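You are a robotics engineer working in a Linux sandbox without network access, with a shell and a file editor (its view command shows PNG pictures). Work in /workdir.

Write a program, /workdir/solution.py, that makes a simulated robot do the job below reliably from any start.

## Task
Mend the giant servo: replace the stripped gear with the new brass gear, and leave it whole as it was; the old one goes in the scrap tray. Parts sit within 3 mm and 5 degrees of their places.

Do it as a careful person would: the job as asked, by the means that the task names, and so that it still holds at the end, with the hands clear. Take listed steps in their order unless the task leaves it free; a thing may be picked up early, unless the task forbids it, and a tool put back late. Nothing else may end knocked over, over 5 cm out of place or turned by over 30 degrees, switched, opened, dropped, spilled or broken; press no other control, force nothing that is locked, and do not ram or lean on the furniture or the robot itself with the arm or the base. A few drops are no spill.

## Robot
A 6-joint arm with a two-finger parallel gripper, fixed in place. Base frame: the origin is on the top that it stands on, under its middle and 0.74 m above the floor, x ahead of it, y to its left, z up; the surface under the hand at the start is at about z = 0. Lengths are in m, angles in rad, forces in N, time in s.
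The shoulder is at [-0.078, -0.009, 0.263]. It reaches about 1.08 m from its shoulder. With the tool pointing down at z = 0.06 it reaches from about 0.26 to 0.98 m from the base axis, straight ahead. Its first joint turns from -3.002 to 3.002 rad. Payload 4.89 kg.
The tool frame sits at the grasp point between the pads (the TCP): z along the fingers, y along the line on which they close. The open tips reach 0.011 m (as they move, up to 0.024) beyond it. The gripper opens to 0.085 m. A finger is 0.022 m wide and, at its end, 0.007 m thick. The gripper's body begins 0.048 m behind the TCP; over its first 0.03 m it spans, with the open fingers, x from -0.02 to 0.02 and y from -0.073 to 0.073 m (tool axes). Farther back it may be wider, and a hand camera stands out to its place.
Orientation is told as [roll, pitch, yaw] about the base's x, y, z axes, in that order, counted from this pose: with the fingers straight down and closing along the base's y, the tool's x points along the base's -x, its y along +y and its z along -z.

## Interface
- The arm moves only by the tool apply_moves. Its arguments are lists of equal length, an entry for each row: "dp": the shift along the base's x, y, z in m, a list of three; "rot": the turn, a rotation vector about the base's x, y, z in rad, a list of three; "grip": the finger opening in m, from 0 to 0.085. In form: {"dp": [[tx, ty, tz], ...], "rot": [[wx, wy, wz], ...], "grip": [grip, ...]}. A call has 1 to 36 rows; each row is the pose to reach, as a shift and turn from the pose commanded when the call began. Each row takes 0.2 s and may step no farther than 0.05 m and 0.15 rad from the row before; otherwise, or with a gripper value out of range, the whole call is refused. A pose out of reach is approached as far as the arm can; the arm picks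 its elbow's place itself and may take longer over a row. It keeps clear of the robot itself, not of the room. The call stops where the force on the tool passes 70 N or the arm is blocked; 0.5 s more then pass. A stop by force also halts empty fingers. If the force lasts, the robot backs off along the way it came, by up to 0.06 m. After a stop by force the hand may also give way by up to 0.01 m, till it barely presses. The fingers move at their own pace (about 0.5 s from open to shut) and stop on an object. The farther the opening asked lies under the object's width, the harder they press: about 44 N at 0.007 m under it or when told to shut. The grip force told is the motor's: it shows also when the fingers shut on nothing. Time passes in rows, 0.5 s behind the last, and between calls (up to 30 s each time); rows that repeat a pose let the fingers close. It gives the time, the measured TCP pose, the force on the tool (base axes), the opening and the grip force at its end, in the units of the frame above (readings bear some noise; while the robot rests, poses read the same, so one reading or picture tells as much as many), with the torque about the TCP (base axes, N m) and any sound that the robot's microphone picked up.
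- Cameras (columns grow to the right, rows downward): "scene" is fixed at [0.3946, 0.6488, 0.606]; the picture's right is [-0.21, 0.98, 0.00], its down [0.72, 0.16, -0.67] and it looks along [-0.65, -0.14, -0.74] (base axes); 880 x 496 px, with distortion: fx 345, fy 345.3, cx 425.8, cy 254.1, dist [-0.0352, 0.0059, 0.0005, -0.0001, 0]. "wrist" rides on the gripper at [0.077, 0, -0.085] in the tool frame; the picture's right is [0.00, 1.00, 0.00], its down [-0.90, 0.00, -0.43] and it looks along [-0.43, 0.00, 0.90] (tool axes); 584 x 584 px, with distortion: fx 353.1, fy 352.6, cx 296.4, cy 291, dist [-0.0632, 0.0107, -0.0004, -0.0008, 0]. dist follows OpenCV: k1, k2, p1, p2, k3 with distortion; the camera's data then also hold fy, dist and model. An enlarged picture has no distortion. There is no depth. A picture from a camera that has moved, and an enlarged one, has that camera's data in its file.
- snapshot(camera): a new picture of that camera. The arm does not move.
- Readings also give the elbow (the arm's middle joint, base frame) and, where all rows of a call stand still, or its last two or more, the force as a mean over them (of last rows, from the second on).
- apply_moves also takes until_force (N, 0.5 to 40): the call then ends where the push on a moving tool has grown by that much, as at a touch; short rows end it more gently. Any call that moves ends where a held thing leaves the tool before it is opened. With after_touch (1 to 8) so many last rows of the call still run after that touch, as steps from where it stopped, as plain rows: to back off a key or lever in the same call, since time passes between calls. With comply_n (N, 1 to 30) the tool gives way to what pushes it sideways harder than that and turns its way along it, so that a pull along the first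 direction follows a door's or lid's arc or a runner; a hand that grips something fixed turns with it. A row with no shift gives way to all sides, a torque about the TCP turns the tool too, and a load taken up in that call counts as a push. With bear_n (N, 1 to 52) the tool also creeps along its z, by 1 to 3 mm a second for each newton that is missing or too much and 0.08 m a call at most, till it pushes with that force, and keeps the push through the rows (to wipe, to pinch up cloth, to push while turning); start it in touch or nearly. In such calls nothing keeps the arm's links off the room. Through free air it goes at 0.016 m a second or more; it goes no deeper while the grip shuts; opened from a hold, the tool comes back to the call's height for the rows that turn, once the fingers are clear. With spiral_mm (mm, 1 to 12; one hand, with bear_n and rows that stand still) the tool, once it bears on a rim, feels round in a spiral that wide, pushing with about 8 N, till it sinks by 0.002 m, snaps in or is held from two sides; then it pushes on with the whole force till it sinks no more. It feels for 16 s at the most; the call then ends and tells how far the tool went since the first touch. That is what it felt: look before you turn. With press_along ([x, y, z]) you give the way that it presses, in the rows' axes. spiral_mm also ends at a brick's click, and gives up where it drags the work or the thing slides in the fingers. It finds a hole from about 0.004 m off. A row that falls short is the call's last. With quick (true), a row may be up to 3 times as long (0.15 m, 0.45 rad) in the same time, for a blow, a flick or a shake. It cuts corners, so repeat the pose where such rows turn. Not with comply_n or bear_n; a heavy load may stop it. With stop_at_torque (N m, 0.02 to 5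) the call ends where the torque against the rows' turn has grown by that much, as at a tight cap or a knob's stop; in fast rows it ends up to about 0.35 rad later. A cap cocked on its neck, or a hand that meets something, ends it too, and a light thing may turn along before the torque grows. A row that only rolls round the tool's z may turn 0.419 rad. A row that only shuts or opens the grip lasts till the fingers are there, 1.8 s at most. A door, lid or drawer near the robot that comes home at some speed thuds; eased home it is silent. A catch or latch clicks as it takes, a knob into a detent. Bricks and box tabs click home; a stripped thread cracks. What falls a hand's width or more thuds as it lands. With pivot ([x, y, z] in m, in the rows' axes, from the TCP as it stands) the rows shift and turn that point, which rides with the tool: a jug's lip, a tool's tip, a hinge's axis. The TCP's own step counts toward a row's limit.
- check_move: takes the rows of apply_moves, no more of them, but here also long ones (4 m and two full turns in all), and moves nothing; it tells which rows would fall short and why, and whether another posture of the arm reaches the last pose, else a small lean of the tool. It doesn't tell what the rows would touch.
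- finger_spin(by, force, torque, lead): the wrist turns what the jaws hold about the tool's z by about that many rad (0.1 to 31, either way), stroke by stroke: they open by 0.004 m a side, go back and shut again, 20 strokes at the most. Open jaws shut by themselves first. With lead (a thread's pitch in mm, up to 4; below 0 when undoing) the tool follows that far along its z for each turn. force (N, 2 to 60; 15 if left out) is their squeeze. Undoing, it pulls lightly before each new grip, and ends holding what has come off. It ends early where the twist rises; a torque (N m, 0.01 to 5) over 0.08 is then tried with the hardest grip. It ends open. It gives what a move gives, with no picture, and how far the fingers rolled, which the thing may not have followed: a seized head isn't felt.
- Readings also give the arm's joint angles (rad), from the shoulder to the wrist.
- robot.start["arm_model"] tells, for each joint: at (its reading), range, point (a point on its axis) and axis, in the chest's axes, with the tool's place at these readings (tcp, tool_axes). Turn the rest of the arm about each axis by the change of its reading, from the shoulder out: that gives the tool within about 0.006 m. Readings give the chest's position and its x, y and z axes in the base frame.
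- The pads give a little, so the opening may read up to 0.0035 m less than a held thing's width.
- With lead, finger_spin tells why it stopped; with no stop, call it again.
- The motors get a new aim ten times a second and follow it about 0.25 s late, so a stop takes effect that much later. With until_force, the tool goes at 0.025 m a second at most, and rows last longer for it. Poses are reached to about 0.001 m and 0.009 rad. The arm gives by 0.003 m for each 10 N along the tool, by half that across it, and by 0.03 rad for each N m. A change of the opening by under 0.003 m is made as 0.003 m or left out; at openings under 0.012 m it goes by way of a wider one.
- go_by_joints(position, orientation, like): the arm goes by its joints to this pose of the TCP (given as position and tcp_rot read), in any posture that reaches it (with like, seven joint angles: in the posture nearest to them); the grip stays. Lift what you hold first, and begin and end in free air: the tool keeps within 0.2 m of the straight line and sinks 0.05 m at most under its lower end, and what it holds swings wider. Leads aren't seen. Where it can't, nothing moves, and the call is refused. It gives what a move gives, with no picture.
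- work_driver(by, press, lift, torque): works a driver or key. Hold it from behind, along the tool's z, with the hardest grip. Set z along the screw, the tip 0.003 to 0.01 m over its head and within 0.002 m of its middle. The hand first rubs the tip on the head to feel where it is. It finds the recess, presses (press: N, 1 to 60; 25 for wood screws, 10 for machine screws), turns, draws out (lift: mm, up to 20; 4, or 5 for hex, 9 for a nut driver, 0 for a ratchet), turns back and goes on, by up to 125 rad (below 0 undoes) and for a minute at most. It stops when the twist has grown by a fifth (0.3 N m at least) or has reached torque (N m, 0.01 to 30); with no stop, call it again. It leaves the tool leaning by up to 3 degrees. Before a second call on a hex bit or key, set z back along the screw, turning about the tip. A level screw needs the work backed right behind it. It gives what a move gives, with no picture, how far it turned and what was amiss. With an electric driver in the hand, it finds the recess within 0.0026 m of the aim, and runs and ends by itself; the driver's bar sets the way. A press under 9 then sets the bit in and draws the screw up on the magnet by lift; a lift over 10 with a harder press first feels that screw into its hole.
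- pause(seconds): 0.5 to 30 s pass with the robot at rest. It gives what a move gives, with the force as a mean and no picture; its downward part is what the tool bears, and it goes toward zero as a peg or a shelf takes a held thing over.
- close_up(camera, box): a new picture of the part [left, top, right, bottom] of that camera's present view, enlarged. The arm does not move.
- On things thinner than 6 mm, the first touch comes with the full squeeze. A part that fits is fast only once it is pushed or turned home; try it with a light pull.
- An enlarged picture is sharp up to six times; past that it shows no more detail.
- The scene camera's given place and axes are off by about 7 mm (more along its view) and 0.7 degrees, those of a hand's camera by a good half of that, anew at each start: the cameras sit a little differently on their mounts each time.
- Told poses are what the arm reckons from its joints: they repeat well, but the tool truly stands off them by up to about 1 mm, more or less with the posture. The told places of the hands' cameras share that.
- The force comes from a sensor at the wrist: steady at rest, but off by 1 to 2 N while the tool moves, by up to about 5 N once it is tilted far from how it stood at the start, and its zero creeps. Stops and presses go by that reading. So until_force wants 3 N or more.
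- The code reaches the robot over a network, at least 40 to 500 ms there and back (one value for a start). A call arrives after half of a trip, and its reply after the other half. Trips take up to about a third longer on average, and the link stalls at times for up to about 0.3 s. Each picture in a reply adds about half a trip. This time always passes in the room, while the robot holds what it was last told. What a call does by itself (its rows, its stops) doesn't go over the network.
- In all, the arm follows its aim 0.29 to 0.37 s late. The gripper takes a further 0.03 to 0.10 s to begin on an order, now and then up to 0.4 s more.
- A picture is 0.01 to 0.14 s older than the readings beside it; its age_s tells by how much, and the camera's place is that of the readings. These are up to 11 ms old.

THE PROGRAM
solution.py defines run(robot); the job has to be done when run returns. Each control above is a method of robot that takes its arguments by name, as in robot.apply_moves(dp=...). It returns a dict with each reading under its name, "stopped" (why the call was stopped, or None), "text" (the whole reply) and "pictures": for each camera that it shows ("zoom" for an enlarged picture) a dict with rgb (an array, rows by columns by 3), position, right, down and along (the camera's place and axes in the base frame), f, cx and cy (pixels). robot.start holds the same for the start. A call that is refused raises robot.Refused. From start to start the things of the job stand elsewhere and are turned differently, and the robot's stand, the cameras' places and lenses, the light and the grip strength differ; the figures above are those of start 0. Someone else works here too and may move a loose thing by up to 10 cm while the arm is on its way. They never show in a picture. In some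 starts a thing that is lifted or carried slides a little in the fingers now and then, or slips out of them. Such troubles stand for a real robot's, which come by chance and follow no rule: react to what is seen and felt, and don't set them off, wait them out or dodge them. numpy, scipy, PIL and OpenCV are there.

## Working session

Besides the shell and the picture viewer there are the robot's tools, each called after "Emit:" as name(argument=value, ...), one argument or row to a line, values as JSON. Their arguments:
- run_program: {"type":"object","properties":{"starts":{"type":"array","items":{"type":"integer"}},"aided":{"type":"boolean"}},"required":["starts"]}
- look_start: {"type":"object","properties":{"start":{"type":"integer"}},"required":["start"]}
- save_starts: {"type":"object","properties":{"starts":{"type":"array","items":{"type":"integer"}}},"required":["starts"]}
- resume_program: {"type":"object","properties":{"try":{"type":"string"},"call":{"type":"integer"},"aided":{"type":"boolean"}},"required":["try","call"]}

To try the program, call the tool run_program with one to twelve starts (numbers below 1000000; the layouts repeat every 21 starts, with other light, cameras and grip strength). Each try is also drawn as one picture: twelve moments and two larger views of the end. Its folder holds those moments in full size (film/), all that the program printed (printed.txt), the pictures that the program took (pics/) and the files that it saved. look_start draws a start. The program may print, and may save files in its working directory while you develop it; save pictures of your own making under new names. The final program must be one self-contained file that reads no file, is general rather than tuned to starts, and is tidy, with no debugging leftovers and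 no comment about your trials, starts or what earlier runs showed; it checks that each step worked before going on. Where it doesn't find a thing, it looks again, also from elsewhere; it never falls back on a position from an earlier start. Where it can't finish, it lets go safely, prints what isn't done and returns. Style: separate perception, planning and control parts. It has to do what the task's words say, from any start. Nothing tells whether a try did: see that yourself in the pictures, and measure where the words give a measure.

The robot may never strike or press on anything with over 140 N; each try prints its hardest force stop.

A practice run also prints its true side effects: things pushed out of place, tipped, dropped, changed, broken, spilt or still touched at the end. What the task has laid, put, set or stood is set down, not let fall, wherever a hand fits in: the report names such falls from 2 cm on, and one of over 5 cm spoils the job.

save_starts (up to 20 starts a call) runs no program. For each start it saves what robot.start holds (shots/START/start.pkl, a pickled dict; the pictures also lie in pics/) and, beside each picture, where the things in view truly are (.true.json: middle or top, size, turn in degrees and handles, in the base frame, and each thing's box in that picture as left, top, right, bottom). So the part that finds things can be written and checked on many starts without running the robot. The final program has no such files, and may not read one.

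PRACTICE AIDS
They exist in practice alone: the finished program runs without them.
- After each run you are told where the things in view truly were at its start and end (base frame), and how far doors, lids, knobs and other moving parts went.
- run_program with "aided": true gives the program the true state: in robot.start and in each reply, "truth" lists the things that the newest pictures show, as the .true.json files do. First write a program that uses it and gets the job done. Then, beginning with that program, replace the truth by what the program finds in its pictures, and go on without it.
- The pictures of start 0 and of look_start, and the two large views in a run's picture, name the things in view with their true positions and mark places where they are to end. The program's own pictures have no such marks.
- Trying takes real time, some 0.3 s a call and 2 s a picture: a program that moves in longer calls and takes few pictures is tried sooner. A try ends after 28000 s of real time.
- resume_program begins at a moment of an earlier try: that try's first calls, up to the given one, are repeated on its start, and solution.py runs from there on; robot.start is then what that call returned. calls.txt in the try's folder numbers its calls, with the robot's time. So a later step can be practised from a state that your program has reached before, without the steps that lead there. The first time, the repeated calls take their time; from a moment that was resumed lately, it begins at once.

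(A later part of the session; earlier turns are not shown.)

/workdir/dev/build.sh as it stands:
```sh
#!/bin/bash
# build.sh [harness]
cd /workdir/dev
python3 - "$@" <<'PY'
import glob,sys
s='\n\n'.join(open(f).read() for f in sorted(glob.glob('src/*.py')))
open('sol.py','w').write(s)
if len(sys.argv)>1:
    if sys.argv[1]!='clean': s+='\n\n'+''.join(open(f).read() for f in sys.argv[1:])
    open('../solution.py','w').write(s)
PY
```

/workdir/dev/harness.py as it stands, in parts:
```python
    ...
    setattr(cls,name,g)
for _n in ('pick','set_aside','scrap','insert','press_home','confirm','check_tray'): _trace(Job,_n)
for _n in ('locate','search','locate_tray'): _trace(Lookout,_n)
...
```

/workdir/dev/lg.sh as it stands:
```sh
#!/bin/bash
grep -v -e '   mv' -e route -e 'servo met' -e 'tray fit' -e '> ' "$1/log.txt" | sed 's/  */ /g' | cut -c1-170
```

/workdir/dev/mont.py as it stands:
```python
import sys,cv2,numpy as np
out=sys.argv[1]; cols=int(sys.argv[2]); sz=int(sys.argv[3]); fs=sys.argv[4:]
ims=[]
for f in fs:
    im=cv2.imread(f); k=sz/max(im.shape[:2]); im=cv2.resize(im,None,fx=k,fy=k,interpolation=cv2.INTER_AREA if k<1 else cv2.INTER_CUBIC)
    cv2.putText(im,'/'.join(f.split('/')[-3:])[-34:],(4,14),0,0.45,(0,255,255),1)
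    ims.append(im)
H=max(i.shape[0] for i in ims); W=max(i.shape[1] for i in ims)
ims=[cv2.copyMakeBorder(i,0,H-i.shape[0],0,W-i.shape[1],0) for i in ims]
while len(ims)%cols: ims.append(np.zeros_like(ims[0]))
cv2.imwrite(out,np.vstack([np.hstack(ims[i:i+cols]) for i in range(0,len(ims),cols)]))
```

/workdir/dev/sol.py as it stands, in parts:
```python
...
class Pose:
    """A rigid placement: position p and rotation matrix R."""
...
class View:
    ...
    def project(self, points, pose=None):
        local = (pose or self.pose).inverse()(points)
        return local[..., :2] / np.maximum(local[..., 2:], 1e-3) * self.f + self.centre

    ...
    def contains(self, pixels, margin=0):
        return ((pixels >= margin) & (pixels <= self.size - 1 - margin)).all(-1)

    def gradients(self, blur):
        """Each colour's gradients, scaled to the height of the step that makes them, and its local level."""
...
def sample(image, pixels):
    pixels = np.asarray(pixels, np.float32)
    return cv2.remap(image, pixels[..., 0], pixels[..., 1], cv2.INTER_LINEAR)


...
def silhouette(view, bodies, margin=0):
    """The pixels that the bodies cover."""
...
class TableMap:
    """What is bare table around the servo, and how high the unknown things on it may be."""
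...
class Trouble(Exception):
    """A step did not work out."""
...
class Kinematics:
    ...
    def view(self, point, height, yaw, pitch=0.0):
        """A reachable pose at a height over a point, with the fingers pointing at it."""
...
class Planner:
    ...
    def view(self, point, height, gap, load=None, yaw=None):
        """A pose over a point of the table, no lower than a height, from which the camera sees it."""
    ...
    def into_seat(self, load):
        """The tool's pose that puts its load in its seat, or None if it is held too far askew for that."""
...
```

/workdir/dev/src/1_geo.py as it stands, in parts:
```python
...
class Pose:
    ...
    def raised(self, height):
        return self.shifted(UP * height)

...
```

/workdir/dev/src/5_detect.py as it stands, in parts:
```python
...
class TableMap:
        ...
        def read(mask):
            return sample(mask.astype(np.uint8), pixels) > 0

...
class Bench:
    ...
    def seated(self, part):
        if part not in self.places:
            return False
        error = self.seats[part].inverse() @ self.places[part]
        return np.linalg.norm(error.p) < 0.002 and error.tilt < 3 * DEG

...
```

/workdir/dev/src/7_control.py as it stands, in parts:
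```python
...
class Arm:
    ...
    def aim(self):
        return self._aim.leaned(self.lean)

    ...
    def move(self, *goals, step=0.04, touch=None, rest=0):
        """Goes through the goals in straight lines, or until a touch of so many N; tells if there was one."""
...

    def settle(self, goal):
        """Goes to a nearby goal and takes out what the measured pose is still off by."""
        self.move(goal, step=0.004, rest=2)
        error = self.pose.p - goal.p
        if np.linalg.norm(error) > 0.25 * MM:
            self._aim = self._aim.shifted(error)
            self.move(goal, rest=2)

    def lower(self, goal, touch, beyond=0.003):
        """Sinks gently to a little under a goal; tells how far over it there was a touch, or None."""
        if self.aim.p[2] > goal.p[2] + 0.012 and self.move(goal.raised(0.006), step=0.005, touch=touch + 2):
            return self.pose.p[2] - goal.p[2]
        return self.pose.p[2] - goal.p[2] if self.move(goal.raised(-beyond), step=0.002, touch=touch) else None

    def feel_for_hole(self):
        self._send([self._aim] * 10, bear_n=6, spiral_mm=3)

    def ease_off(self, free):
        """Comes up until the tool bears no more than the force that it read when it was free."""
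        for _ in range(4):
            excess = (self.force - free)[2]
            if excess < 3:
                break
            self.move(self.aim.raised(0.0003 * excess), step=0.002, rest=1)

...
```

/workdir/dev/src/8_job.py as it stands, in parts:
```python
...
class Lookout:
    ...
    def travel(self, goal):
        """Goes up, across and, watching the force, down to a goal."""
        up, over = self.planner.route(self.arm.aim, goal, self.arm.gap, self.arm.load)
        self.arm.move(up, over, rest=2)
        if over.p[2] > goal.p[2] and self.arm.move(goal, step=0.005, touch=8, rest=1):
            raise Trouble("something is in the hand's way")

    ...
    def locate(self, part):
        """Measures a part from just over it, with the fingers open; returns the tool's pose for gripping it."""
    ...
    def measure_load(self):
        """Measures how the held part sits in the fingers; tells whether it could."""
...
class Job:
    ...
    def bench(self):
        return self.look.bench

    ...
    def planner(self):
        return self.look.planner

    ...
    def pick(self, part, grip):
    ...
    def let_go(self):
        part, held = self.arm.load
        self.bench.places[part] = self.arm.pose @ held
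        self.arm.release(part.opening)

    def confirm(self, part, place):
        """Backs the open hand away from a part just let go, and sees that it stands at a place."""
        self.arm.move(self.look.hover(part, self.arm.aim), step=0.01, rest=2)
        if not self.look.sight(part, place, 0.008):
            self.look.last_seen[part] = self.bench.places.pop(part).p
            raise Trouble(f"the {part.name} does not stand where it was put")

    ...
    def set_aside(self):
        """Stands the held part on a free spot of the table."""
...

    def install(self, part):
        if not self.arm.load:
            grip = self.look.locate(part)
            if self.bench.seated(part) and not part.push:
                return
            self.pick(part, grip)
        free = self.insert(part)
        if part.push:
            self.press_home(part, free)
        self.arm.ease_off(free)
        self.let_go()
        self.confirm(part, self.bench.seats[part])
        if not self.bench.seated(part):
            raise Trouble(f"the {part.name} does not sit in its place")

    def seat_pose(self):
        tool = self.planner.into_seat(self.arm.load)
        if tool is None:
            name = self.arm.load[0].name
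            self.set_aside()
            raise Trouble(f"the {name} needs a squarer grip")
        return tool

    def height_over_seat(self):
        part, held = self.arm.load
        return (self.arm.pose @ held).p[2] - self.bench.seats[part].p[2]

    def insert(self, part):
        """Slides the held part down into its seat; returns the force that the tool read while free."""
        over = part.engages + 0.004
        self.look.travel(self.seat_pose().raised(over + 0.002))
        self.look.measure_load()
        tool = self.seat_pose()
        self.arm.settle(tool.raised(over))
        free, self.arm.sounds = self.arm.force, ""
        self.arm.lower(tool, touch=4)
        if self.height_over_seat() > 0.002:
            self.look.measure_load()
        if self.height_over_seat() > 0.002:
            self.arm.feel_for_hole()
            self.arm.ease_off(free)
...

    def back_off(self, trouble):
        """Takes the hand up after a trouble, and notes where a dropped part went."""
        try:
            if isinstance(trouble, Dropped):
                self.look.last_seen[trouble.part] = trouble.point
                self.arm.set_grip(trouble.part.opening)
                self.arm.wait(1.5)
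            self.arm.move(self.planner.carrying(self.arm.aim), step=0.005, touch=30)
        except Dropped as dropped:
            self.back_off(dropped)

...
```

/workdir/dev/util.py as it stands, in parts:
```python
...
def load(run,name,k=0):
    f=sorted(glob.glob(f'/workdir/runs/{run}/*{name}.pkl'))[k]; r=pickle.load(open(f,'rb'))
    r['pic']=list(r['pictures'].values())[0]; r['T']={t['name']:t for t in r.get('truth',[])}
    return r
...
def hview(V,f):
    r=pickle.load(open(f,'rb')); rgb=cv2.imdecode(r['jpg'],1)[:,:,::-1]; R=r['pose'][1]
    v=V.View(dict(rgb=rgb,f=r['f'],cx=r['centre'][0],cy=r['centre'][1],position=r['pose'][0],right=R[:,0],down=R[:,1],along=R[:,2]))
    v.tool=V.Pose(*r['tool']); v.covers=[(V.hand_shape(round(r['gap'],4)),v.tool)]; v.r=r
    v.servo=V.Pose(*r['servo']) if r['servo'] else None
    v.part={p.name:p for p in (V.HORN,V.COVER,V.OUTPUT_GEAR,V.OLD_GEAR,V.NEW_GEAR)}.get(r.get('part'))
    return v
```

```bash
cd /workdir/dev && python3 - <<'PY'
import re
p='src/7_control.py'; s=open(p).read()
a=s.index('    def settle(self, goal):'); b=s.index('    def lower(self')
s=s[:a]+s[b:]
open(p,'w').write(s)
p='src/8_job.py'; s=open(p).read()
a=s.index('    def install(self, part):'); b=s.index('    def back_off(self')
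new='''    def install(self, part):
        if not self.arm.load:
            grip = self.look.locate(part)
            if self.bench.seated(part) and not part.push:
                return
            self.pick(part, grip)
        if self.planner.into_seat(self.arm.load) is None:
            self.set_aside()
            self.pick(part, self.look.locate(part))
        self.insert(part)
        self.let_go()
        self.confirm(part, self.bench.seats[part])
        if not self.bench.seated(part):
            raise Trouble(f"the {part.name} does not sit in its place")

    def seat_pose(self):
        tool = self.planner.into_seat(self.arm.load)
        if tool is None:
            raise Trouble(f"the {self.arm.load[0].name} sits askew in the fingers")
        return tool

    def height_over_seat(self):
        part, held = self.arm.load
        return (self.arm.pose @ held).p[2] - self.bench.seats[part].p[2]

    def insert(self, part):
        """Slides the held part down into its seat, and feels for the way in if it stops short."""
        over = part.engages + 0.004
        self.look.travel(self.seat_pose().raised(over + 0.004))
        self.look.measure_load()
        tool = self.seat_pose()
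        self.arm.move(tool.raised(over), step=0.002, rest=2)
        free, self.arm.sounds = self.arm.force, ""
        self.arm.lower(tool, touch=4)
        if self.goes_home(part, free):
            return
        self.look.measure_load()
        if self.height_over_seat() > 0.002:
            self.arm.feel_for_hole()
            self.arm.ease_off(free)
            self.arm.lower(self.arm.aim.raised(-self.height_over_seat()), touch=4)
        if not self.goes_home(part, free):
            raise Trouble(f"the {part.name} did not go into its place")

    def goes_home(self, part, free):
        """Whether the held part is right down in its seat; one that snaps in is pressed until it is heard to."""
        self.arm.ease_off(free)
        if not part.push:
            return self.height_over_seat() < 0.002
        for force in (part.push, part.push + 8):
            if "snap" not in self.arm.sounds and self.height_over_seat() < 0.0035:
                self.arm.move(self.arm.aim.raised(-0.015), step=0.002, touch=force)
                self.arm.ease_off(free)
        return "snap" in self.arm.sounds

'''
s=s[:a]+new+s[b:]
open(p,'w').write(s)
p='harness.py'; s=open(p).read()
s=s.replace("'press_home'","'goes_home'")
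open(p,'w').write(s)
PY
./build.sh harness.py && python3 -c "import sol" && df -h /workdir | tail -1; du -sh /workdir/runs/010_start0
```

```text
/dev/vda        252G  2.2G   79G   3% /
42M	/workdir/runs/010_start0
```

Emit:
run_program(
  starts=[9,22,26,27,34,42],
  aided=true,
)

```text
start 9: the program ran to its end; ended at 279 s after 189 calls; force stops 0; side effects: none; picture: runs/011_start9/film.png
truly, at the start (base frame, m): new brass gear middle [0.605, -0.707, -0.054], turned -79.0 degrees; gear cover middle [0.693, -0.57, 0.003], turned -90.0 degrees; horn disc middle [0.693, -0.593, 0.021], turned -90.0 degrees; scrap tray top [0.762, -0.741, -0.056], turned 3.0 degrees
truly, at the end (base frame, m): gear cover middle [0.693, -0.57, 0.003], turned -90.0 degrees; horn disc middle [0.693, -0.593, 0.021], turned -90.0 degrees; stripped gear middle [0.745, -0.738, -0.05], turned -61.0 degrees; scrap tray top [0.762, -0.741, -0.056], turned 3.0 degrees; scrap tray middle [0.762, -0.741, -0.049], turned 3.0 degrees; servo leaflet middle [0.966, -0.517, 0.073], turned -98.0 degrees; rover aerial middle [0.745, -0.877, -0.016], turned -90.0 degrees; aerial block middle [0.745, -0.877, -0.053], turned -90.0 degrees; rover receiver middle [0.673, -0.883, -0.052], turned -100.0 degrees; rover wheel middle [0.69, -0.955, -0.028], turned 113.0 degrees
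The servo is mended and the stripped gear is in the scrap tray.
t 278.8 pics 50 cpu 28

start 22: the program ran to its end; ended at 299 s after 185 calls; force stops 0; side effects: none; picture: runs/011_start22/film.png
truly, at the start (base frame, m): new brass gear middle [0.505, -0.004, 0.006], turned 10.0 degrees; gear cover middle [0.52, -0.057, 0.063], turned 0.0 degrees; horn disc middle [0.543, -0.057, 0.081], turned 0.0 degrees; scrap tray top [0.651, 0.002, 0.004], turned -83.0 degrees
truly, at the end (base frame, m): gear cover middle [0.52, -0.057, 0.063], turned 0.0 degrees; horn disc middle [0.543, -0.057, 0.081], turned 44.0 degrees; stripped gear middle [0.651, 0.003, 0.01], turned 0.0 degrees; scrap tray top [0.651, 0.002, 0.004], turned -83.0 degrees; scrap tray middle [0.651, 0.002, 0.011], turned -83.0 degrees; servo leaflet middle [0.51, 0.214, 0.133], turned -3.0 degrees; rover aerial middle [0.827, -0.005, 0.044], turned 0.0 degrees; aerial block middle [0.827, -0.005, 0.007], turned 0.0 degrees; rover receiver middle [0.833, -0.077, 0.008], turned -10.0 degrees; rover wheel middle [0.905, -0.06, 0.032], turned -157.0 degrees
The servo is mended and the stripped gear is in the scrap tray.
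t 298.6 pics 49 cpu 26

start 26: the program ran to its end; ended at 293 s after 195 calls; force stops 0; side effects: none; picture: runs/011_start26/film.png
truly, at the start (base frame, m): new brass gear middle [0.593, -0.29, 0.006], turned -19.0 degrees; gear cover middle [0.52, -0.157, 0.063], turned 0.0 degrees; horn disc middle [0.543, -0.157, 0.081], turned 0.0 degrees; scrap tray top [0.634, -0.17, 0.004], turned -98.0 degrees; servo leaflet middle [0.587, 0.074, 0.133], turned 0.0 degrees; scrap tray middle [0.634, -0.17, 0.011], turned -98.0 degrees
truly, at the end (base frame, m): gear cover middle [0.52, -0.157, 0.063], turned 0.0 degrees; horn disc middle [0.543, -0.157, 0.081], turned 47.0 degrees; stripped gear middle [0.633, -0.17, 0.01], turned 0.0 degrees; scrap tray top [0.634, -0.17, 0.004], turned -98.0 degrees; scrap tray middle [0.634, -0.17, 0.011], turned -98.0 degrees; servo leaflet middle [0.587, 0.074, 0.133], turned 0.0 degrees; rover aerial middle [0.827, -0.105, 0.044], turned 0.0 degrees; aerial block middle [0.827, -0.105, 0.007], turned 0.0 degrees; rover receiver middle [0.833, -0.177, 0.008], turned -10.0 degrees; rover wheel middle [0.905, -0.16, 0.032], turned -157.0 degrees
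Trying again, since the output gear slipped out of the fingers.
Trying again, since no way to grip the gear cover.
The servo is mended and the stripped gear is in the scrap tray.
t 293.1 pics 56 cpu 31

start 27: the program ran to its end; ended at 286 s after 187 calls; force stops 0; side effects: none; picture: runs/011_start27/film.png
truly, at the start (base frame, m): new brass gear middle [0.698, -0.472, -0.054], turned 41.0 degrees; gear cover middle [0.693, -0.57, 0.003], turned -90.0 degrees; horn disc middle [0.693, -0.593, 0.021], turned -90.0 degrees; scrap tray top [0.572, -0.713, -0.056], turned -75.0 degrees
truly, at the end (base frame, m): gear cover middle [0.693, -0.57, 0.003], turned -90.0 degrees; horn disc middle [0.693, -0.593, 0.021], turned -43.0 degrees; stripped gear middle [0.572, -0.712, -0.05], turned -90.0 degrees; scrap tray top [0.572, -0.713, -0.056], turned -75.0 degrees; servo leaflet middle [0.911, -0.452, 0.073], turned -105.0 degrees; scrap tray middle [0.572, -0.713, -0.049], turned -75.0 degrees; rover aerial middle [0.745, -0.877, -0.016], turned -90.0 degrees; aerial block middle [0.745, -0.877, -0.053], turned -90.0 degrees; rover receiver middle [0.673, -0.883, -0.052], turned -100.0 degrees; rover wheel middle [0.69, -0.955, -0.028], turned 113.0 degrees
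The servo is mended and the stripped gear is in the scrap tray.
t 285.5 pics 50 cpu 25

start 34: the program ran to its end; ended at 329 s after 186 calls; force stops 0; side effects: none; picture: runs/011_start34/film.png
truly, at the start (base frame, m): new brass gear middle [0.156, 0.663, 0.006], turned -54.0 degrees; gear cover middle [0.257, 0.52, 0.063], turned 90.0 degrees; horn disc middle [0.257, 0.543, 0.081], turned 90.0 degrees; scrap tray top [0.33, 0.699, 0.004], turned 156.0 degrees; servo leaflet middle [-0.009, 0.438, 0.133], turned 99.0 degrees; scrap tray middle [0.33, 0.699, 0.011], turned 156.0 degrees
truly, at the end (base frame, m): gear cover middle [0.257, 0.52, 0.063], turned 90.0 degrees; horn disc middle [0.258, 0.543, 0.081], turned 90.0 degrees; stripped gear middle [0.331, 0.699, 0.01], turned 90.0 degrees; scrap tray top [0.33, 0.699, 0.004], turned 156.0 degrees; scrap tray middle [0.33, 0.699, 0.011], turned 156.0 degrees; servo leaflet middle [-0.009, 0.438, 0.133], turned 99.0 degrees; rover aerial middle [0.205, 0.827, 0.044], turned 90.0 degrees; aerial block middle [0.205, 0.827, 0.007], turned 90.0 degrees; rover receiver middle [0.277, 0.833, 0.008], turned 80.0 degrees; rover wheel middle [0.26, 0.905, 0.032], turned -67.0 degrees
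The servo is mended and the stripped gear is in the scrap tray.
t 328.9 pics 50 cpu 27

start 42: the program ran to its end; ended at 314 s after 185 calls; force stops 0; side effects: none; picture: runs/011_start42/film.png
truly, at the start (base frame, m): new brass gear middle [0.311, 0.573, 0.006], turned -136.0 degrees; gear cover middle [0.257, 0.52, 0.063], turned 90.0 degrees; horn disc middle [0.257, 0.543, 0.081], turned 90.0 degrees; scrap tray top [0.269, 0.705, 0.004], turned 106.0 degrees; servo leaflet middle [-0.062, 0.534, 0.133], turned 102.0 degrees
truly, at the end (base frame, m): gear cover middle [0.257, 0.52, 0.063], turned 90.0 degrees; horn disc middle [0.257, 0.543, 0.081], turned 90.0 degrees; stripped gear middle [0.268, 0.705, 0.01], turned 90.0 degrees; scrap tray top [0.269, 0.705, 0.004], turned 106.0 degrees; scrap tray middle [0.269, 0.705, 0.011], turned 106.0 degrees; servo leaflet middle [-0.062, 0.534, 0.133], turned 102.0 degrees; rover aerial middle [0.205, 0.827, 0.044], turned 90.0 degrees; aerial block middle [0.205, 0.827, 0.007], turned 90.0 degrees; rover receiver middle [0.277, 0.833, 0.008], turned 80.0 degrees; rover wheel middle [0.26, 0.905, 0.032], turned -67.0 degrees
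The servo is mended and the stripped gear is in the scrap tray.
t 313.8 pics 49 cpu 27
```

```bash
cd /workdir; dev/lg.sh runs/011_start26; for s in 9 22 27 34 42; do echo == $s; dev/lg.sh runs/011_start$s | grep -e height_over -e choose_spot -e TROUBLE -e TRUTHMOVED -e into_tray | uniq -f1; done
```

```text
 25.3 cal 5 met 0.79 mount [-1.23 0.78 -3.97] lean [ 0.23 -0.03 0. ] servo [ 520.4 -156.95 -0.54] 0.1 off [ 0.4 0.05 -0.54]
 25.3 = choose_grip (0, 0) 0.0s
 29.3 rest 8 horn disc met 0.78 r 0.008 shift [ 0.16 -0.08 -0.33] err [ 0.16 -0.05 -0.73] yaw -0.7 tilt 0.1/0 0.2s
 37.6 = choose_spot (array([-100.13, -89.86, -0. ]), 0) 0.5s
 46.0 held 10 horn disc met 0.57 shift [0.04 0.05 0.02] turn 1.2 tilt 0.5 err [ 0.16 -1.01 -0.25] yaw 0.5 tilt 0.5/0 0.1s
 54.1 rest 11 horn disc met 0.78 r 0.008 shift [ 0.35 0.05 -0.37] err [ 0.29 -0.86 -1.02] yaw 0.6 tilt 0.1/0 0.2s
 54.1 = choose_grip (0, 0) 0.0s
 58.6 rest 12 gear cover met 0.80 r 0.008 shift [ 0.1 -0.3 0.32] err [ 0.08 -0.32 0.62] yaw 0.2 tilt 0.1/0 0.6s
 68.5 = choose_spot (array([-129.96, 30.19, 0. ]), 46) 0.0s
 77.1 held 14 gear cover met 0.87 shift [ 0.33 -0.02 1.99] turn -0.0 tilt 0.1 err [-0.13 -0.39 0.24] yaw -0.1 tilt 0.1/0 0.4s
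 85.3 rest 15 gear cover met 0.88 r 0.008 shift [ 0.29 0.23 -0.4 ] err [-0.35 -0.97 0.24] yaw -0.1 tilt 0.2/0 0.6s
 85.3 = choose_grip (0, 0) 0.0s
 90.5 rest 16 output gear met 0.72 r 0.008 shift [ 0.71 0.3 -0.1 ] err [ 0.68 0.33 -0.35] yaw -0.2 tilt 0.1/0 0.7s
 100.1 = choose_spot (array([-20.14, -99.97, -0. ]), 0) 0.0s
 105.5 TROUBLE the output gear slipped out of the fingers [([0.501, -0.257, 0.015], 0)] [ 500.9 -257.1 105.1]
 112.8 rest 19 output gear met 0.78 r 0.045 shift [-0.11 -0.15 -0.54] err [ 0.96 -0.18 -0.79] yaw 0.5 tilt 0.0/0 0.5s
 116.0 rest 21 output gear met 0.82 r 0.02 shift [-0.16 0.15 0.05] err [ 0.79 -0.06 -0.75] yaw 0.5 tilt 0.1/0 0.7s
 116.0 = choose_grip (-60, 0) 0.0s
 123.8 rest 22 output gear met 0.74 r 0.008 shift [-0.62 -0.69 0.28] err [ 0.17 -0.75 -0.47] yaw 0.5 tilt 0.1/0 0.5s
 123.8 = choose_grip (0, 0) 0.0s
 129.9 rest 23 stripped gear met 0.66 r 0.008 shift [ 0.68 -0.12 -0.56] err [ 0.66 -0.12 -0.91] yaw 0.1 tilt 0.1/0 0.5s
 140.6 held 25 stripped gear met 0.63 shift [0.28 0.05 0.18] turn 0.1 tilt 0.2 err [ 0.31 -0.1 -0.89] yaw 0.2 tilt 0.1/0 0.3s
 140.6 = into_tray (array([ 0.04, -0.64, 33.98]), 0, 0) 0.0s
 154.3 rest 27 stripped gear met 0.79 r 0.045 shift [ 0.26 -0.02 -0.81] err [ 1.06 -0.03 -0.54] yaw 0.2 tilt 0.0/0 0.5s
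 157.8 rest 29 brass gear met 0.00 r 0.045 shift [18.54 -0.21 0. ] err [-73.63 133.46 0.25] yaw 1.0 tilt 0.0/0 0.3s
 157.8 rest 30 brass gear met 0.00 r 0.045 shift [-19.31 -23.79 0. ] err [-188.13 182.85 0.25] yaw -5.0 tilt 0.0/0 0.3s
 157.8 rest 31 brass gear met 0.00 r 0.045 shift [11.43 12.57 0.14] err [-188.16 136.9 0.4 ] yaw -0.7 tilt 0.0/0 0.4s
 157.8 rest 32 brass gear met 0.76 r 0.045 shift [ 2.66 -1.48 -1.66] err [ 1.78 -0.26 -1.41] yaw -0.0 tilt 0.1/0 0.5s
 162.7 rest 34 brass gear met 0.88 r 0.02 shift [-1.19 0.38 1.11] err [ 0.58 0.13 -0.3 ] yaw 0.0 tilt 0.1/0 0.6s
 162.7 = choose_grip (0, 0) 0.0s
 169.4 rest 35 brass gear met 0.91 r 0.008 shift [ 0.08 -0.02 0.22] err [ 0.65 0.11 -0.08] yaw 0.0 tilt 0.1/0 0.5s
 181.8 held 36 brass gear met 0.85 shift [0.22 0.06 0.14] turn -3.5 tilt 0.2 err [ 0.04 -0.71 -0.62] yaw -0.3 tilt 0.2/0 0.3s
 187.0 = height_over_seat -1.0 lat [ 0.72 -0.14 -0.97] 0.0s
 189.8 rest 37 brass gear met 0.90 r 0.008 shift [ 0.5 -0.01 -0.53] err [ 0.49 -0.02 -0.88] yaw -0.1 tilt 0.1/0 0.5s
 192.4 rest 39 output gear met 0.79 r 0.02 shift [ 0.39 0.62 -0.37] err [ 0.56 -0.14 -0.84] yaw 0.5 tilt 0.2/0 0.8s
 192.4 = choose_grip (0, 0) 0.0s
 198.8 rest 40 output gear met 0.76 r 0.008 shift [ 0.05 -0.22 0.37] err [ 0.62 -0.34 -0.46] yaw 0.5 tilt 0.1/0 0.6s
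 211.8 held 41 output gear met 0.63 shift [0.09 0.02 0.06] turn -0.1 tilt 0.1 err [ 0.02 -0.56 0.08] yaw -0.1 tilt 0.4/0 0.5s
 216.9 = height_over_seat -0.3 lat [ 0.06 -0.16 -0.27] 0.0s
 220.0 rest 42 output gear met 0.72 r 0.008 shift [ 0.44 -0.2 -0.33] err [ 0.43 -0.18 -0.58] yaw 0.0 tilt 0.1/0 0.7s
 222.9 rest 44 gear cover met 0.85 r 0.02 shift [0.2 0.17 0.17] err [-0.17 -0.79 0.41] yaw -0.2 tilt 0.2/0 0.5s
 222.9 TROUBLE no way to grip the gear cover [([0.391, -0.126, 0.011], 0)] [ 391.6 -127. 134.6]
 225.4 rest 46 gear cover met 0.86 r 0.02 shift [ 0.1 -0.1 -0.02] err [-0.09 -0.88 0.4 ] yaw -0.1 tilt 0.2/0 0.5s
 225.4 = choose_grip (46, 0) 0.0s
 233.0 rest 47 gear cover met 0.88 r 0.008 shift [-0.32 0.02 0.02] err [-0.37 -0.87 0.42] yaw -0.2 tilt 0.1/0 0.6s
 246.1 held 48 gear cover met 0.80 shift [ 0.09 -0.01 0.06] turn -0.0 tilt 0.1 err [-0.54 -0.7 0.06] yaw -0.0 tilt 0.2/0 0.3s
 251.5 = height_over_seat 1.6 lat [ 0.38 -0.09 1.56] 0.0s
 256.9 rest 49 gear cover met 0.81 r 0.008 shift [ 0.16 -0.15 0.09] err [ 0.15 -0.17 0.39] yaw -0.0 tilt 0.1/0 0.6s
 259.7 rest 51 horn disc met 0.85 r 0.02 shift [-0.05 0.02 -0.08] err [ 0.25 -0.84 -1.1 ] yaw -1.0 tilt 0.1/0 0.1s
 259.7 = choose_grip (-40, 0) 0.0s
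 266.9 rest 52 horn disc met 0.77 r 0.008 shift [-0.36 -0.08 0.14] err [-0.12 -0.93 -0.95] yaw -1.0 tilt 0.1/0 0.2s
 279.3 held 53 horn disc met 0.68 shift [-0.19 0.19 -0.13] turn 0.2 tilt 1.4 err [-0.03 -0.63 -0.62] yaw -0.5 tilt 1.4/1 0.1s
 283.4 = height_over_seat 0.7 lat [0.31 0.27 0.68] 0.0s
 288.4 rest 54 horn disc met 0.78 r 0.008 shift [ 0.2 -0.39 -0.24] err [ 0.19 -0.37 -0.64] yaw -0.8 tilt 0.2/0 0.2s
 290.6 rest 56 stripped gear met 0.77 r 0.045 shift [ 0.27 -0.09 -0.95] err [ 1.05 -0.02 -0.69] yaw 0.0 tilt 0.0/0 0.4s
== 9
 39.2 = choose_spot (array([ -21.02, -109.81, -0. ]), 0) 0.0s
 68.5 = choose_spot (array([-121.02, -108.88, -0. ]), 0) 0.0s
 98.0 = choose_spot (array([-120.27, -28.88, -0. ]), 0) 0.0s
 129.5 = into_tray (array([-22.43, 10.43, 36.32]), 29, 25) 0.4s
 176.4 = height_over_seat -0.8 lat [ 0.17 -0.23 -0.84] 0.0s
 205.7 = height_over_seat -0.4 lat [-0.05 -0.05 -0.42] 0.0s
 235.2 = height_over_seat 1.1 lat [-0.08 0.25 1.07] 0.0s
 268.7 = height_over_seat 0.9 lat [-0.14 0.5 0.85] 0.0s
== 22
 39.6 = choose_spot (array([-129.86, -11.73, 0. ]), 0) 0.0s
 71.1 = choose_spot (array([-118.53, -111.58, 0. ]), 0) 0.1s
 103.0 = choose_spot (array([-110.92, 68.53, 0. ]), 0) 0.0s
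 136.8 = into_tray (array([-0.22, -0.15, 33.61]), 0, 0) 0.0s
 189.4 = height_over_seat -1.1 lat [ 0.39 -0.21 -1.09] 0.0s
 223.1 = height_over_seat -0.8 lat [ 0.56 0.1 -0.77] 0.0s
 255.0 = height_over_seat 1.2 lat [ 0.02 -0.27 1.16] 0.0s
 288.0 = height_over_seat 0.6 lat [-0.29 -0.4 0.63] 0.0s
== 27
 38.1 = choose_spot (array([ -20.38, -109.93, -0. ]), 0) 0.0s
 69.0 = choose_spot (array([-120.37, -109.59, -0. ]), 0) 0.0s
 99.8 = choose_spot (array([-160.1 , -29.45, -0. ]), 0) 0.0s
 134.7 = into_tray (array([ 0.26, -0.34, 34.35]), 0, 1) 0.0s
 180.3 = height_over_seat -0.4 lat [ 0.07 -0.12 -0.42] 0.0s
 211.4 = height_over_seat -0.2 lat [ 0.21 -0.47 -0.21] 0.0s
 242.3 = height_over_seat 1.7 lat [-0.12 -0.56 1.68] 0.0s
 274.7 = height_over_seat 0.6 lat [-0.41 0.1 0.64] 0.0s
== 34
 45.9 = choose_spot (array([-30., 110., 0.]), 0) 0.0s
 81.0 = choose_spot (array([ -70., -140., -0.]), 0) 0.0s
 116.3 = choose_spot (array([-90., 90., 0.]), 0) 0.4s
 153.9 = into_tray (array([-0.08, 0.16, 34.09]), 0, 0) 0.0s
 209.9 = height_over_seat -0.9 lat [ 0.39 0.35 -0.86] 0.0s
 245.3 = height_over_seat -0.6 lat [ 0.19 0.15 -0.57] 0.0s
 280.9 = height_over_seat 1.0 lat [ 0.21 -0.01 0.98] 0.0s
 315.9 = height_over_seat 0.5 lat [0.06 0.34 0.49] 0.0s
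== 42
 44.4 = choose_spot (array([-30.14, 109.96, 0. ]), 0) 0.0s
 77.3 = choose_spot (array([ -79.83, -140.1 , -0. ]), 0) 0.0s
 111.1 = choose_spot (array([-100.11, 89.88, 0. ]), 0) 0.2s
 146.9 = into_tray (array([-0.09, 0.42, 33.7 ]), 0, 1) 0.0s
 201.3 = height_over_seat -0.5 lat [ 0.21 -0.17 -0.48] 0.0s
 234.9 = height_over_seat -0.3 lat [ 0.07 0.03 -0.27] 0.0s
 268.6 = height_over_seat 1.0 lat [ 0.19 -0.01 0.96] 0.0s
 302.0 = height_over_seat 0.6 lat [ 0. -0.28 0.6 ] 0.0s
```

```bash
cd /workdir/runs/011_start26; ls *.jpg | tr '\n' ' '; python3 ../../dev/mont.py /tmp/m.png 3 520 043_wide.jpg 043_map.jpg 044_map.jpg 046_map.jpg 050_wide.jpg 051_map.jpg; grep -B8 -A6 'TROUBLE the output' log.txt | cut -c1-250
```

```text
002_map.jpg 002_wide.jpg 007_map.jpg 007_wide.jpg 008_rest.jpg 009_map.jpg 009_wide.jpg 010_held.jpg 011_rest.jpg 012_rest.jpg 013_map.jpg 013_wide.jpg 014_held.jpg 015_rest.jpg 016_rest.jpg 017_map.jpg 017_wide.jpg 018_map.jpg 018_wide.jpg 019_map.jpg 019_rest.jpg 019_wide.jpg 020_map.jpg 020_wide.jpg 021_map.jpg 021_rest.jpg 021_wide.jpg 022_rest.jpg 023_rest.jpg 024_map.jpg 024_wide.jpg 025_held.jpg 026_map.jpg 026_wide.jpg 027_rest.jpg 028_map.jpg 028_wide.jpg 029_rest.jpg 030_rest.jpg 031_rest.jpg 032_map.jpg 032_rest.jpg 032_wide.jpg 033_map.jpg 033_wide.jpg 034_map.jpg 034_rest.jpg 034_wide.jpg 035_rest.jpg 036_held.jpg 037_rest.jpg 038_map.jpg 038_wide.jpg 039_map.jpg 039_rest.jpg 039_wide.jpg 040_rest.jpg 041_held.jpg 042_rest.jpg 043_map.jpg 043_wide.jpg 044_map.jpg 044_rest.jpg 044_wide.jpg 045_map.jpg 045_wide.jpg 046_map.jpg 046_rest.jpg 046_wide.jpg 047_rest.jpg 048_held.jpg 049_rest.jpg 050_map.jpg 050_wide.jpg 051_map.jpg 051_rest.jpg 051_wide.jpg 052_rest.jpg 053_held.jpg 054_rest.jpg 055_map.jpg 055_wide.jpg 056_rest.jpg  100.1 > set_aside
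 100.1 = choose_spot (array([-20.14, -99.97,  -0.  ]), 0) 0.0s
 100.1 = route 135 135 0.0s
 102.1    mv 6 [  -9.98 -100.28   37.75] {} p [0.5346, -0.2566, 0.1345] F [-0.4, -0.6, 0.4] gap 0.0252 []
 102.1 tray fit 0.43 [ -0.43   0.14 -11.54] 0.3s
 102.1 = route 135 135 0.0s
 103.8    mv 3 [-33.25  -0.02   0.  ] {} p [0.5016, -0.2567, 0.1343] F [0.8, -0.3, 0.2] gap 0.0252 []
 105.5    mv 15 [  0.     0.   -67.96] {'until_force': 8} p [0.5009, -0.2571, 0.1051] F [0.4, -0.3, 0.7] gap 0.014 ['heard: thud', 'stopped in row 7: the held thing left the tool; the commanded pose is ']
 105.5 TROUBLE the output gear slipped out of the fingers [([0.501, -0.257, 0.015], 0)] [ 500.9 -257.1  105.1]
 106.7    mv 1 [0. 0. 0.] {} p [0.501, -0.2572, 0.105] F [-0.2, 0.1, 0.5] gap 0.042 []
 110.7    mv 6 [ 0.    0.   29.36] {'until_force': 30} p [0.5011, -0.2573, 0.1341] F [-0.1, -0.2, -0.4] gap 0.042 []
 110.7 > locate output gear
 110.7 > search output gear
 110.7 = route 135 330 0.0s
 112.8    mv 7 [  0.   0. 195.] {} p [0.5008, -0.2572, 0.3296] F [-0.3, -0.6, 0.1] gap 0.042 []
```

View /tmp/m.png

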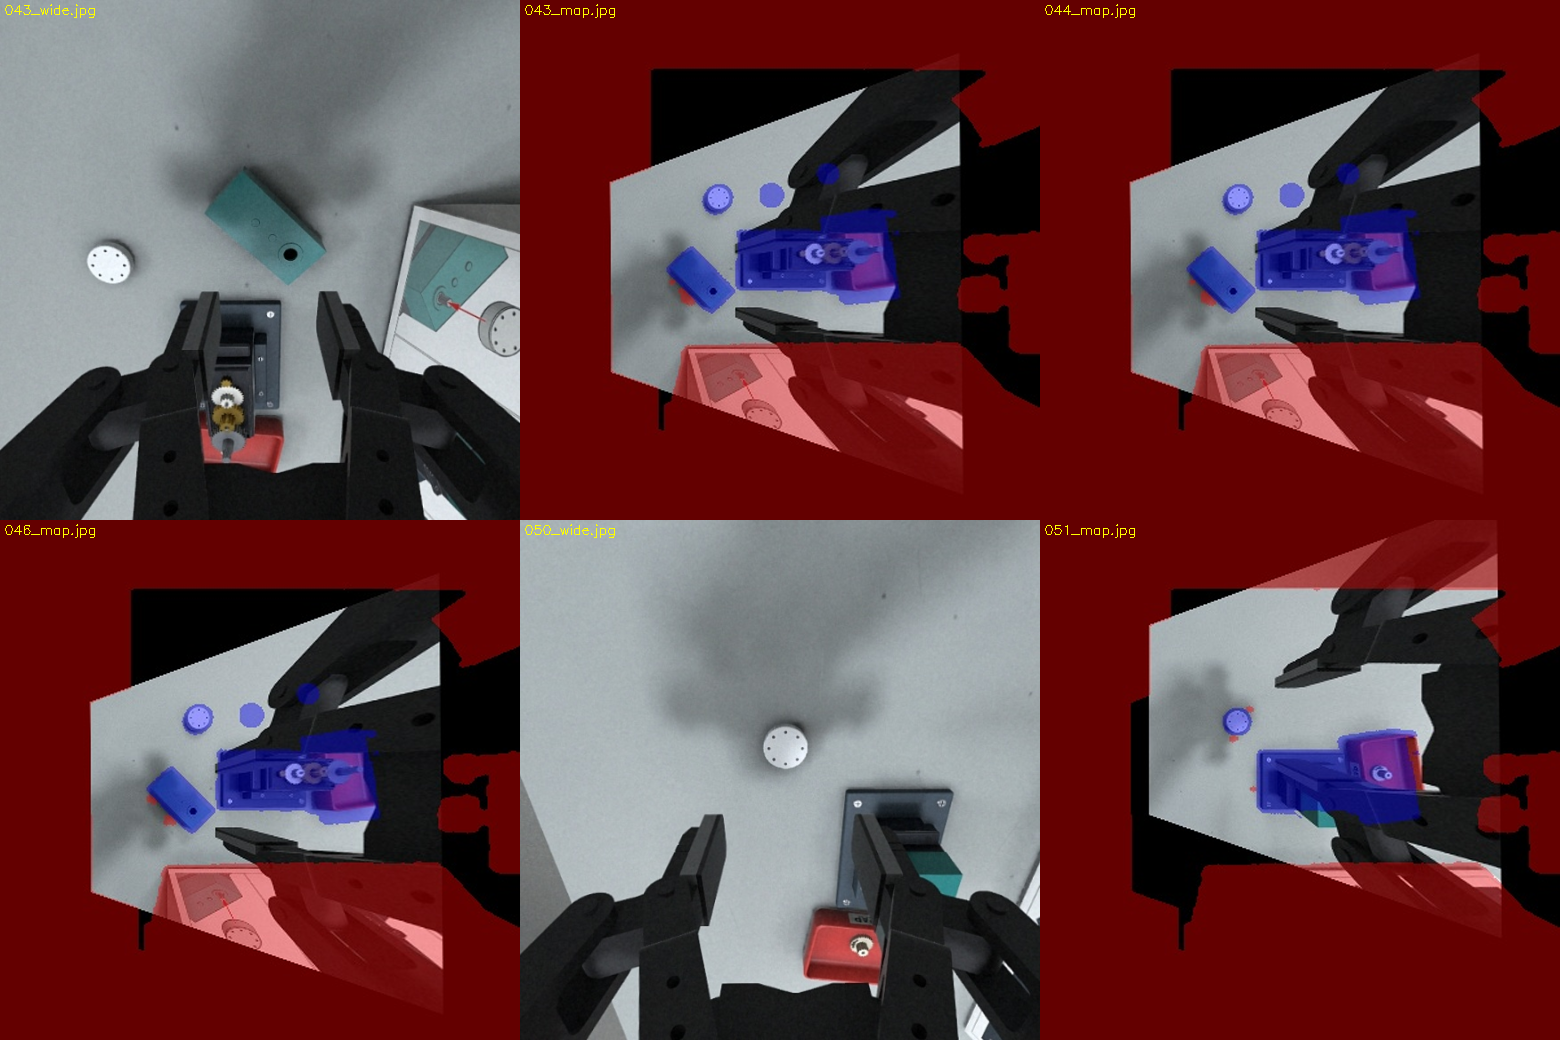

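```bash
cd /workdir/dev; cat util.py; cat > t8.py <<'EOF'
import sys,pickle,numpy as np,cv2
import sol as V
from util import hview
out=[]
for f in sys.argv[1:]:
    r=hview(V,f); view,d=(r if isinstance(r,tuple) else (r,pickle.load(open(f,'rb'))))
    m=V.TableMap(V.Pose(*d['servo']))
    pixels=view.project(m.points)
    gx,gy,level=view.gradients(1)
    rough=V.sample(np.sqrt(((gx**2+gy**2)/level**2).mean(2)),pixels)
    colour=V.sample(np.log(level-20),pixels)
    seen=view.contains(pixels,3)&~(V.sample(V.silhouette(view,view.covers,8).astype(np.uint8),pixels)>0)
    usual=seen&(rough<0.03)
    colour-=np.median(colour[usual],0); shade=colour.mean(2); tint=np.linalg.norm(colour-shade[...,None],axis=2)
    print(f,np.median(rough[usual]))
    o=V.sample(view.rgb,pixels)[:,:,::-1].astype(np.uint8)
    k=np.dstack([np.clip(-shade/0.6,0,1)**4*255,np.clip(tint/0.09,0,1)**4*255,np.clip(rough/0.05,0,1)**4*255]).astype(np.uint8)
    out.append(np.vstack([cv2.resize(a[100:300,70:270],None,fx=2.5,fy=2.5,interpolation=0) for a in (o,k)]))
cv2.imwrite('/tmp/m.png',np.hstack(out))
EOF
python3 t8.py ../runs/011_start26/043_wide.pkl ../runs/011_start26/050_wide.pkl $(ls ../runs/011_start22/*wide.pkl | tail -3 | head -1)
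```

```text
import pickle,glob,sys,os
sys.path.insert(0,'/workdir/dev')
import numpy as np, cv2
np.set_printoptions(precision=3,suppress=True,linewidth=170)
def load(run,name,k=0):
    f=sorted(glob.glob(f'/workdir/runs/{run}/*{name}.pkl'))[k]; r=pickle.load(open(f,'rb'))
    r['pic']=list(r['pictures'].values())[0]; r['T']={t['name']:t for t in r.get('truth',[])}
    return r
def draw(V,view,items,k=1):
    im=np.ascontiguousarray(view.rgb[:,:,::-1].astype(np.uint8))
    if k!=1: im=cv2.resize(im,None,fx=k,fy=k,interpolation=cv2.INTER_CUBIC)
    for it in items:
        _,px,n=V.outline(view,*it)
        for p in px: cv2.circle(im,tuple(np.rint(((p+0.5)*k-0.5)*16).astype(int)),12,(0,0,255),-1,cv2.LINE_AA,4)
    return im
def grid(ims,cols,name='/workdir/pics/a.png',sz=None):
    if sz: ims=[cv2.resize(i,None,fx=sz/max(i.shape[:2]),fy=sz/max(i.shape[:2]),interpolation=cv2.INTER_AREA) for i in ims]
    H=max(i.shape[0] for i in ims); W=max(i.shape[1] for i in ims)
    ims=[cv2.copyMakeBorder(i,0,H-i.shape[0],0,W-i.shape[1],0) for i in ims]
    while len(ims)%cols: ims.append(np.zeros_like(ims[0]))
    cv2.imwrite(name,np.vstack([np.hstack(ims[i:i+cols]) for i in range(0,len(ims),cols)]))
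def gadjust(V,scene,spread,reaches,blur=1.2):
    from scipy.spatial import cKDTree
    spread=np.asarray(spread,float); x=np.zeros(len(spread))
    for reach in reaches:
        found=[]
        for view,cam,shape,pose,covers in scene(x*spread):
            view.pose=cam
            pts,px,n=V.outline(view,shape,pose,covers)
            d,i=cKDTree(shape.points).query(pts); k=d<1e-9; px,n,i=px[k],n[k],i[k]
            off,cl=V.find_edges(view,px,n,reach,blur)
            found.append((i,px+off[:,None]*n,n,cl,len(shape.points)))
        def misses(x):
            out=[]
            for (view,cam,shape,pose,_),(i,g,n,_,N) in zip(scene(x*spread),found):
                assert N==len(shape.points)
                out.append(((view.project(pose(shape.points[i]),cam)-g)*n).sum(1))
            return out
        cl=np.concatenate([f[3] for f in found]); r0=np.concatenate(misses(x))
        J=np.array([np.concatenate(misses(x+1e-6*e))-r0 for e in np.eye(len(x))]).T*1e6
        st=np.zeros(len(x))
        for _ in range(8):
            w=0.25*cl/(1+((r0+J@st)/max(0.4*reach,1.0))**2)**2
            H=J.T*w@J+np.eye(len(x)); st=-np.linalg.solve(H,J.T@(w*r0)+x)
        x=x+st
    r=r0+J@st
    return x*spread,np.sqrt(np.diag(np.linalg.inv(H)))*spread,float(np.mean(cl*np.exp(-(r/1.6)**4))),float(np.sqrt(np.sum(w*r*r)/np.sum(w)))
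def cview(V,run,name,k=0):
    C,d,P=pickle.load(open('/workdir/dev/cal.pkl','rb'))[run]
    r=load(run,name,k); v=V.View(r['pic']); tcp=np.array(r['arm']['position']); D=V.turn([d[0],d[1],0]); t=v.told@C
    v.pose=V.Pose(tcp+D@(t.p-tcp),D@t.R); v.r=r
    v.tool=V.Pose(tcp,D@V.Rotation.from_euler('xyz',r['arm']['tcp_rot']).as_matrix()@np.diag([-1.,1,-1]))
    return v,P
def hview(V,f):
    r=pickle.load(open(f,'rb')); rgb=cv2.imdecode(r['jpg'],1)[:,:,::-1]; R=r['pose'][1]
    v=V.View(dict(rgb=rgb,f=r['f'],cx=r['centre'][0],cy=r['centre'][1],position=r['pose'][0],right=R[:,0],down=R[:,1],along=R[:,2]))
    v.tool=V.Pose(*r['tool']); v.covers=[(V.hand_shape(round(r['gap'],4)),v.tool)]; v.r=r
    v.servo=V.Pose(*r['servo']) if r['servo'] else None
    v.part={p.name:p for p in (V.HORN,V.COVER,V.OUTPUT_GEAR,V.OLD_GEAR,V.NEW_GEAR)}.get(r.get('part'))
    return v
../runs/011_start26/043_wide.pkl 0.012413658
../runs/011_start26/050_wide.pkl 0.011395255
../runs/011_start22/043_wide.pkl 0.0072379233
```

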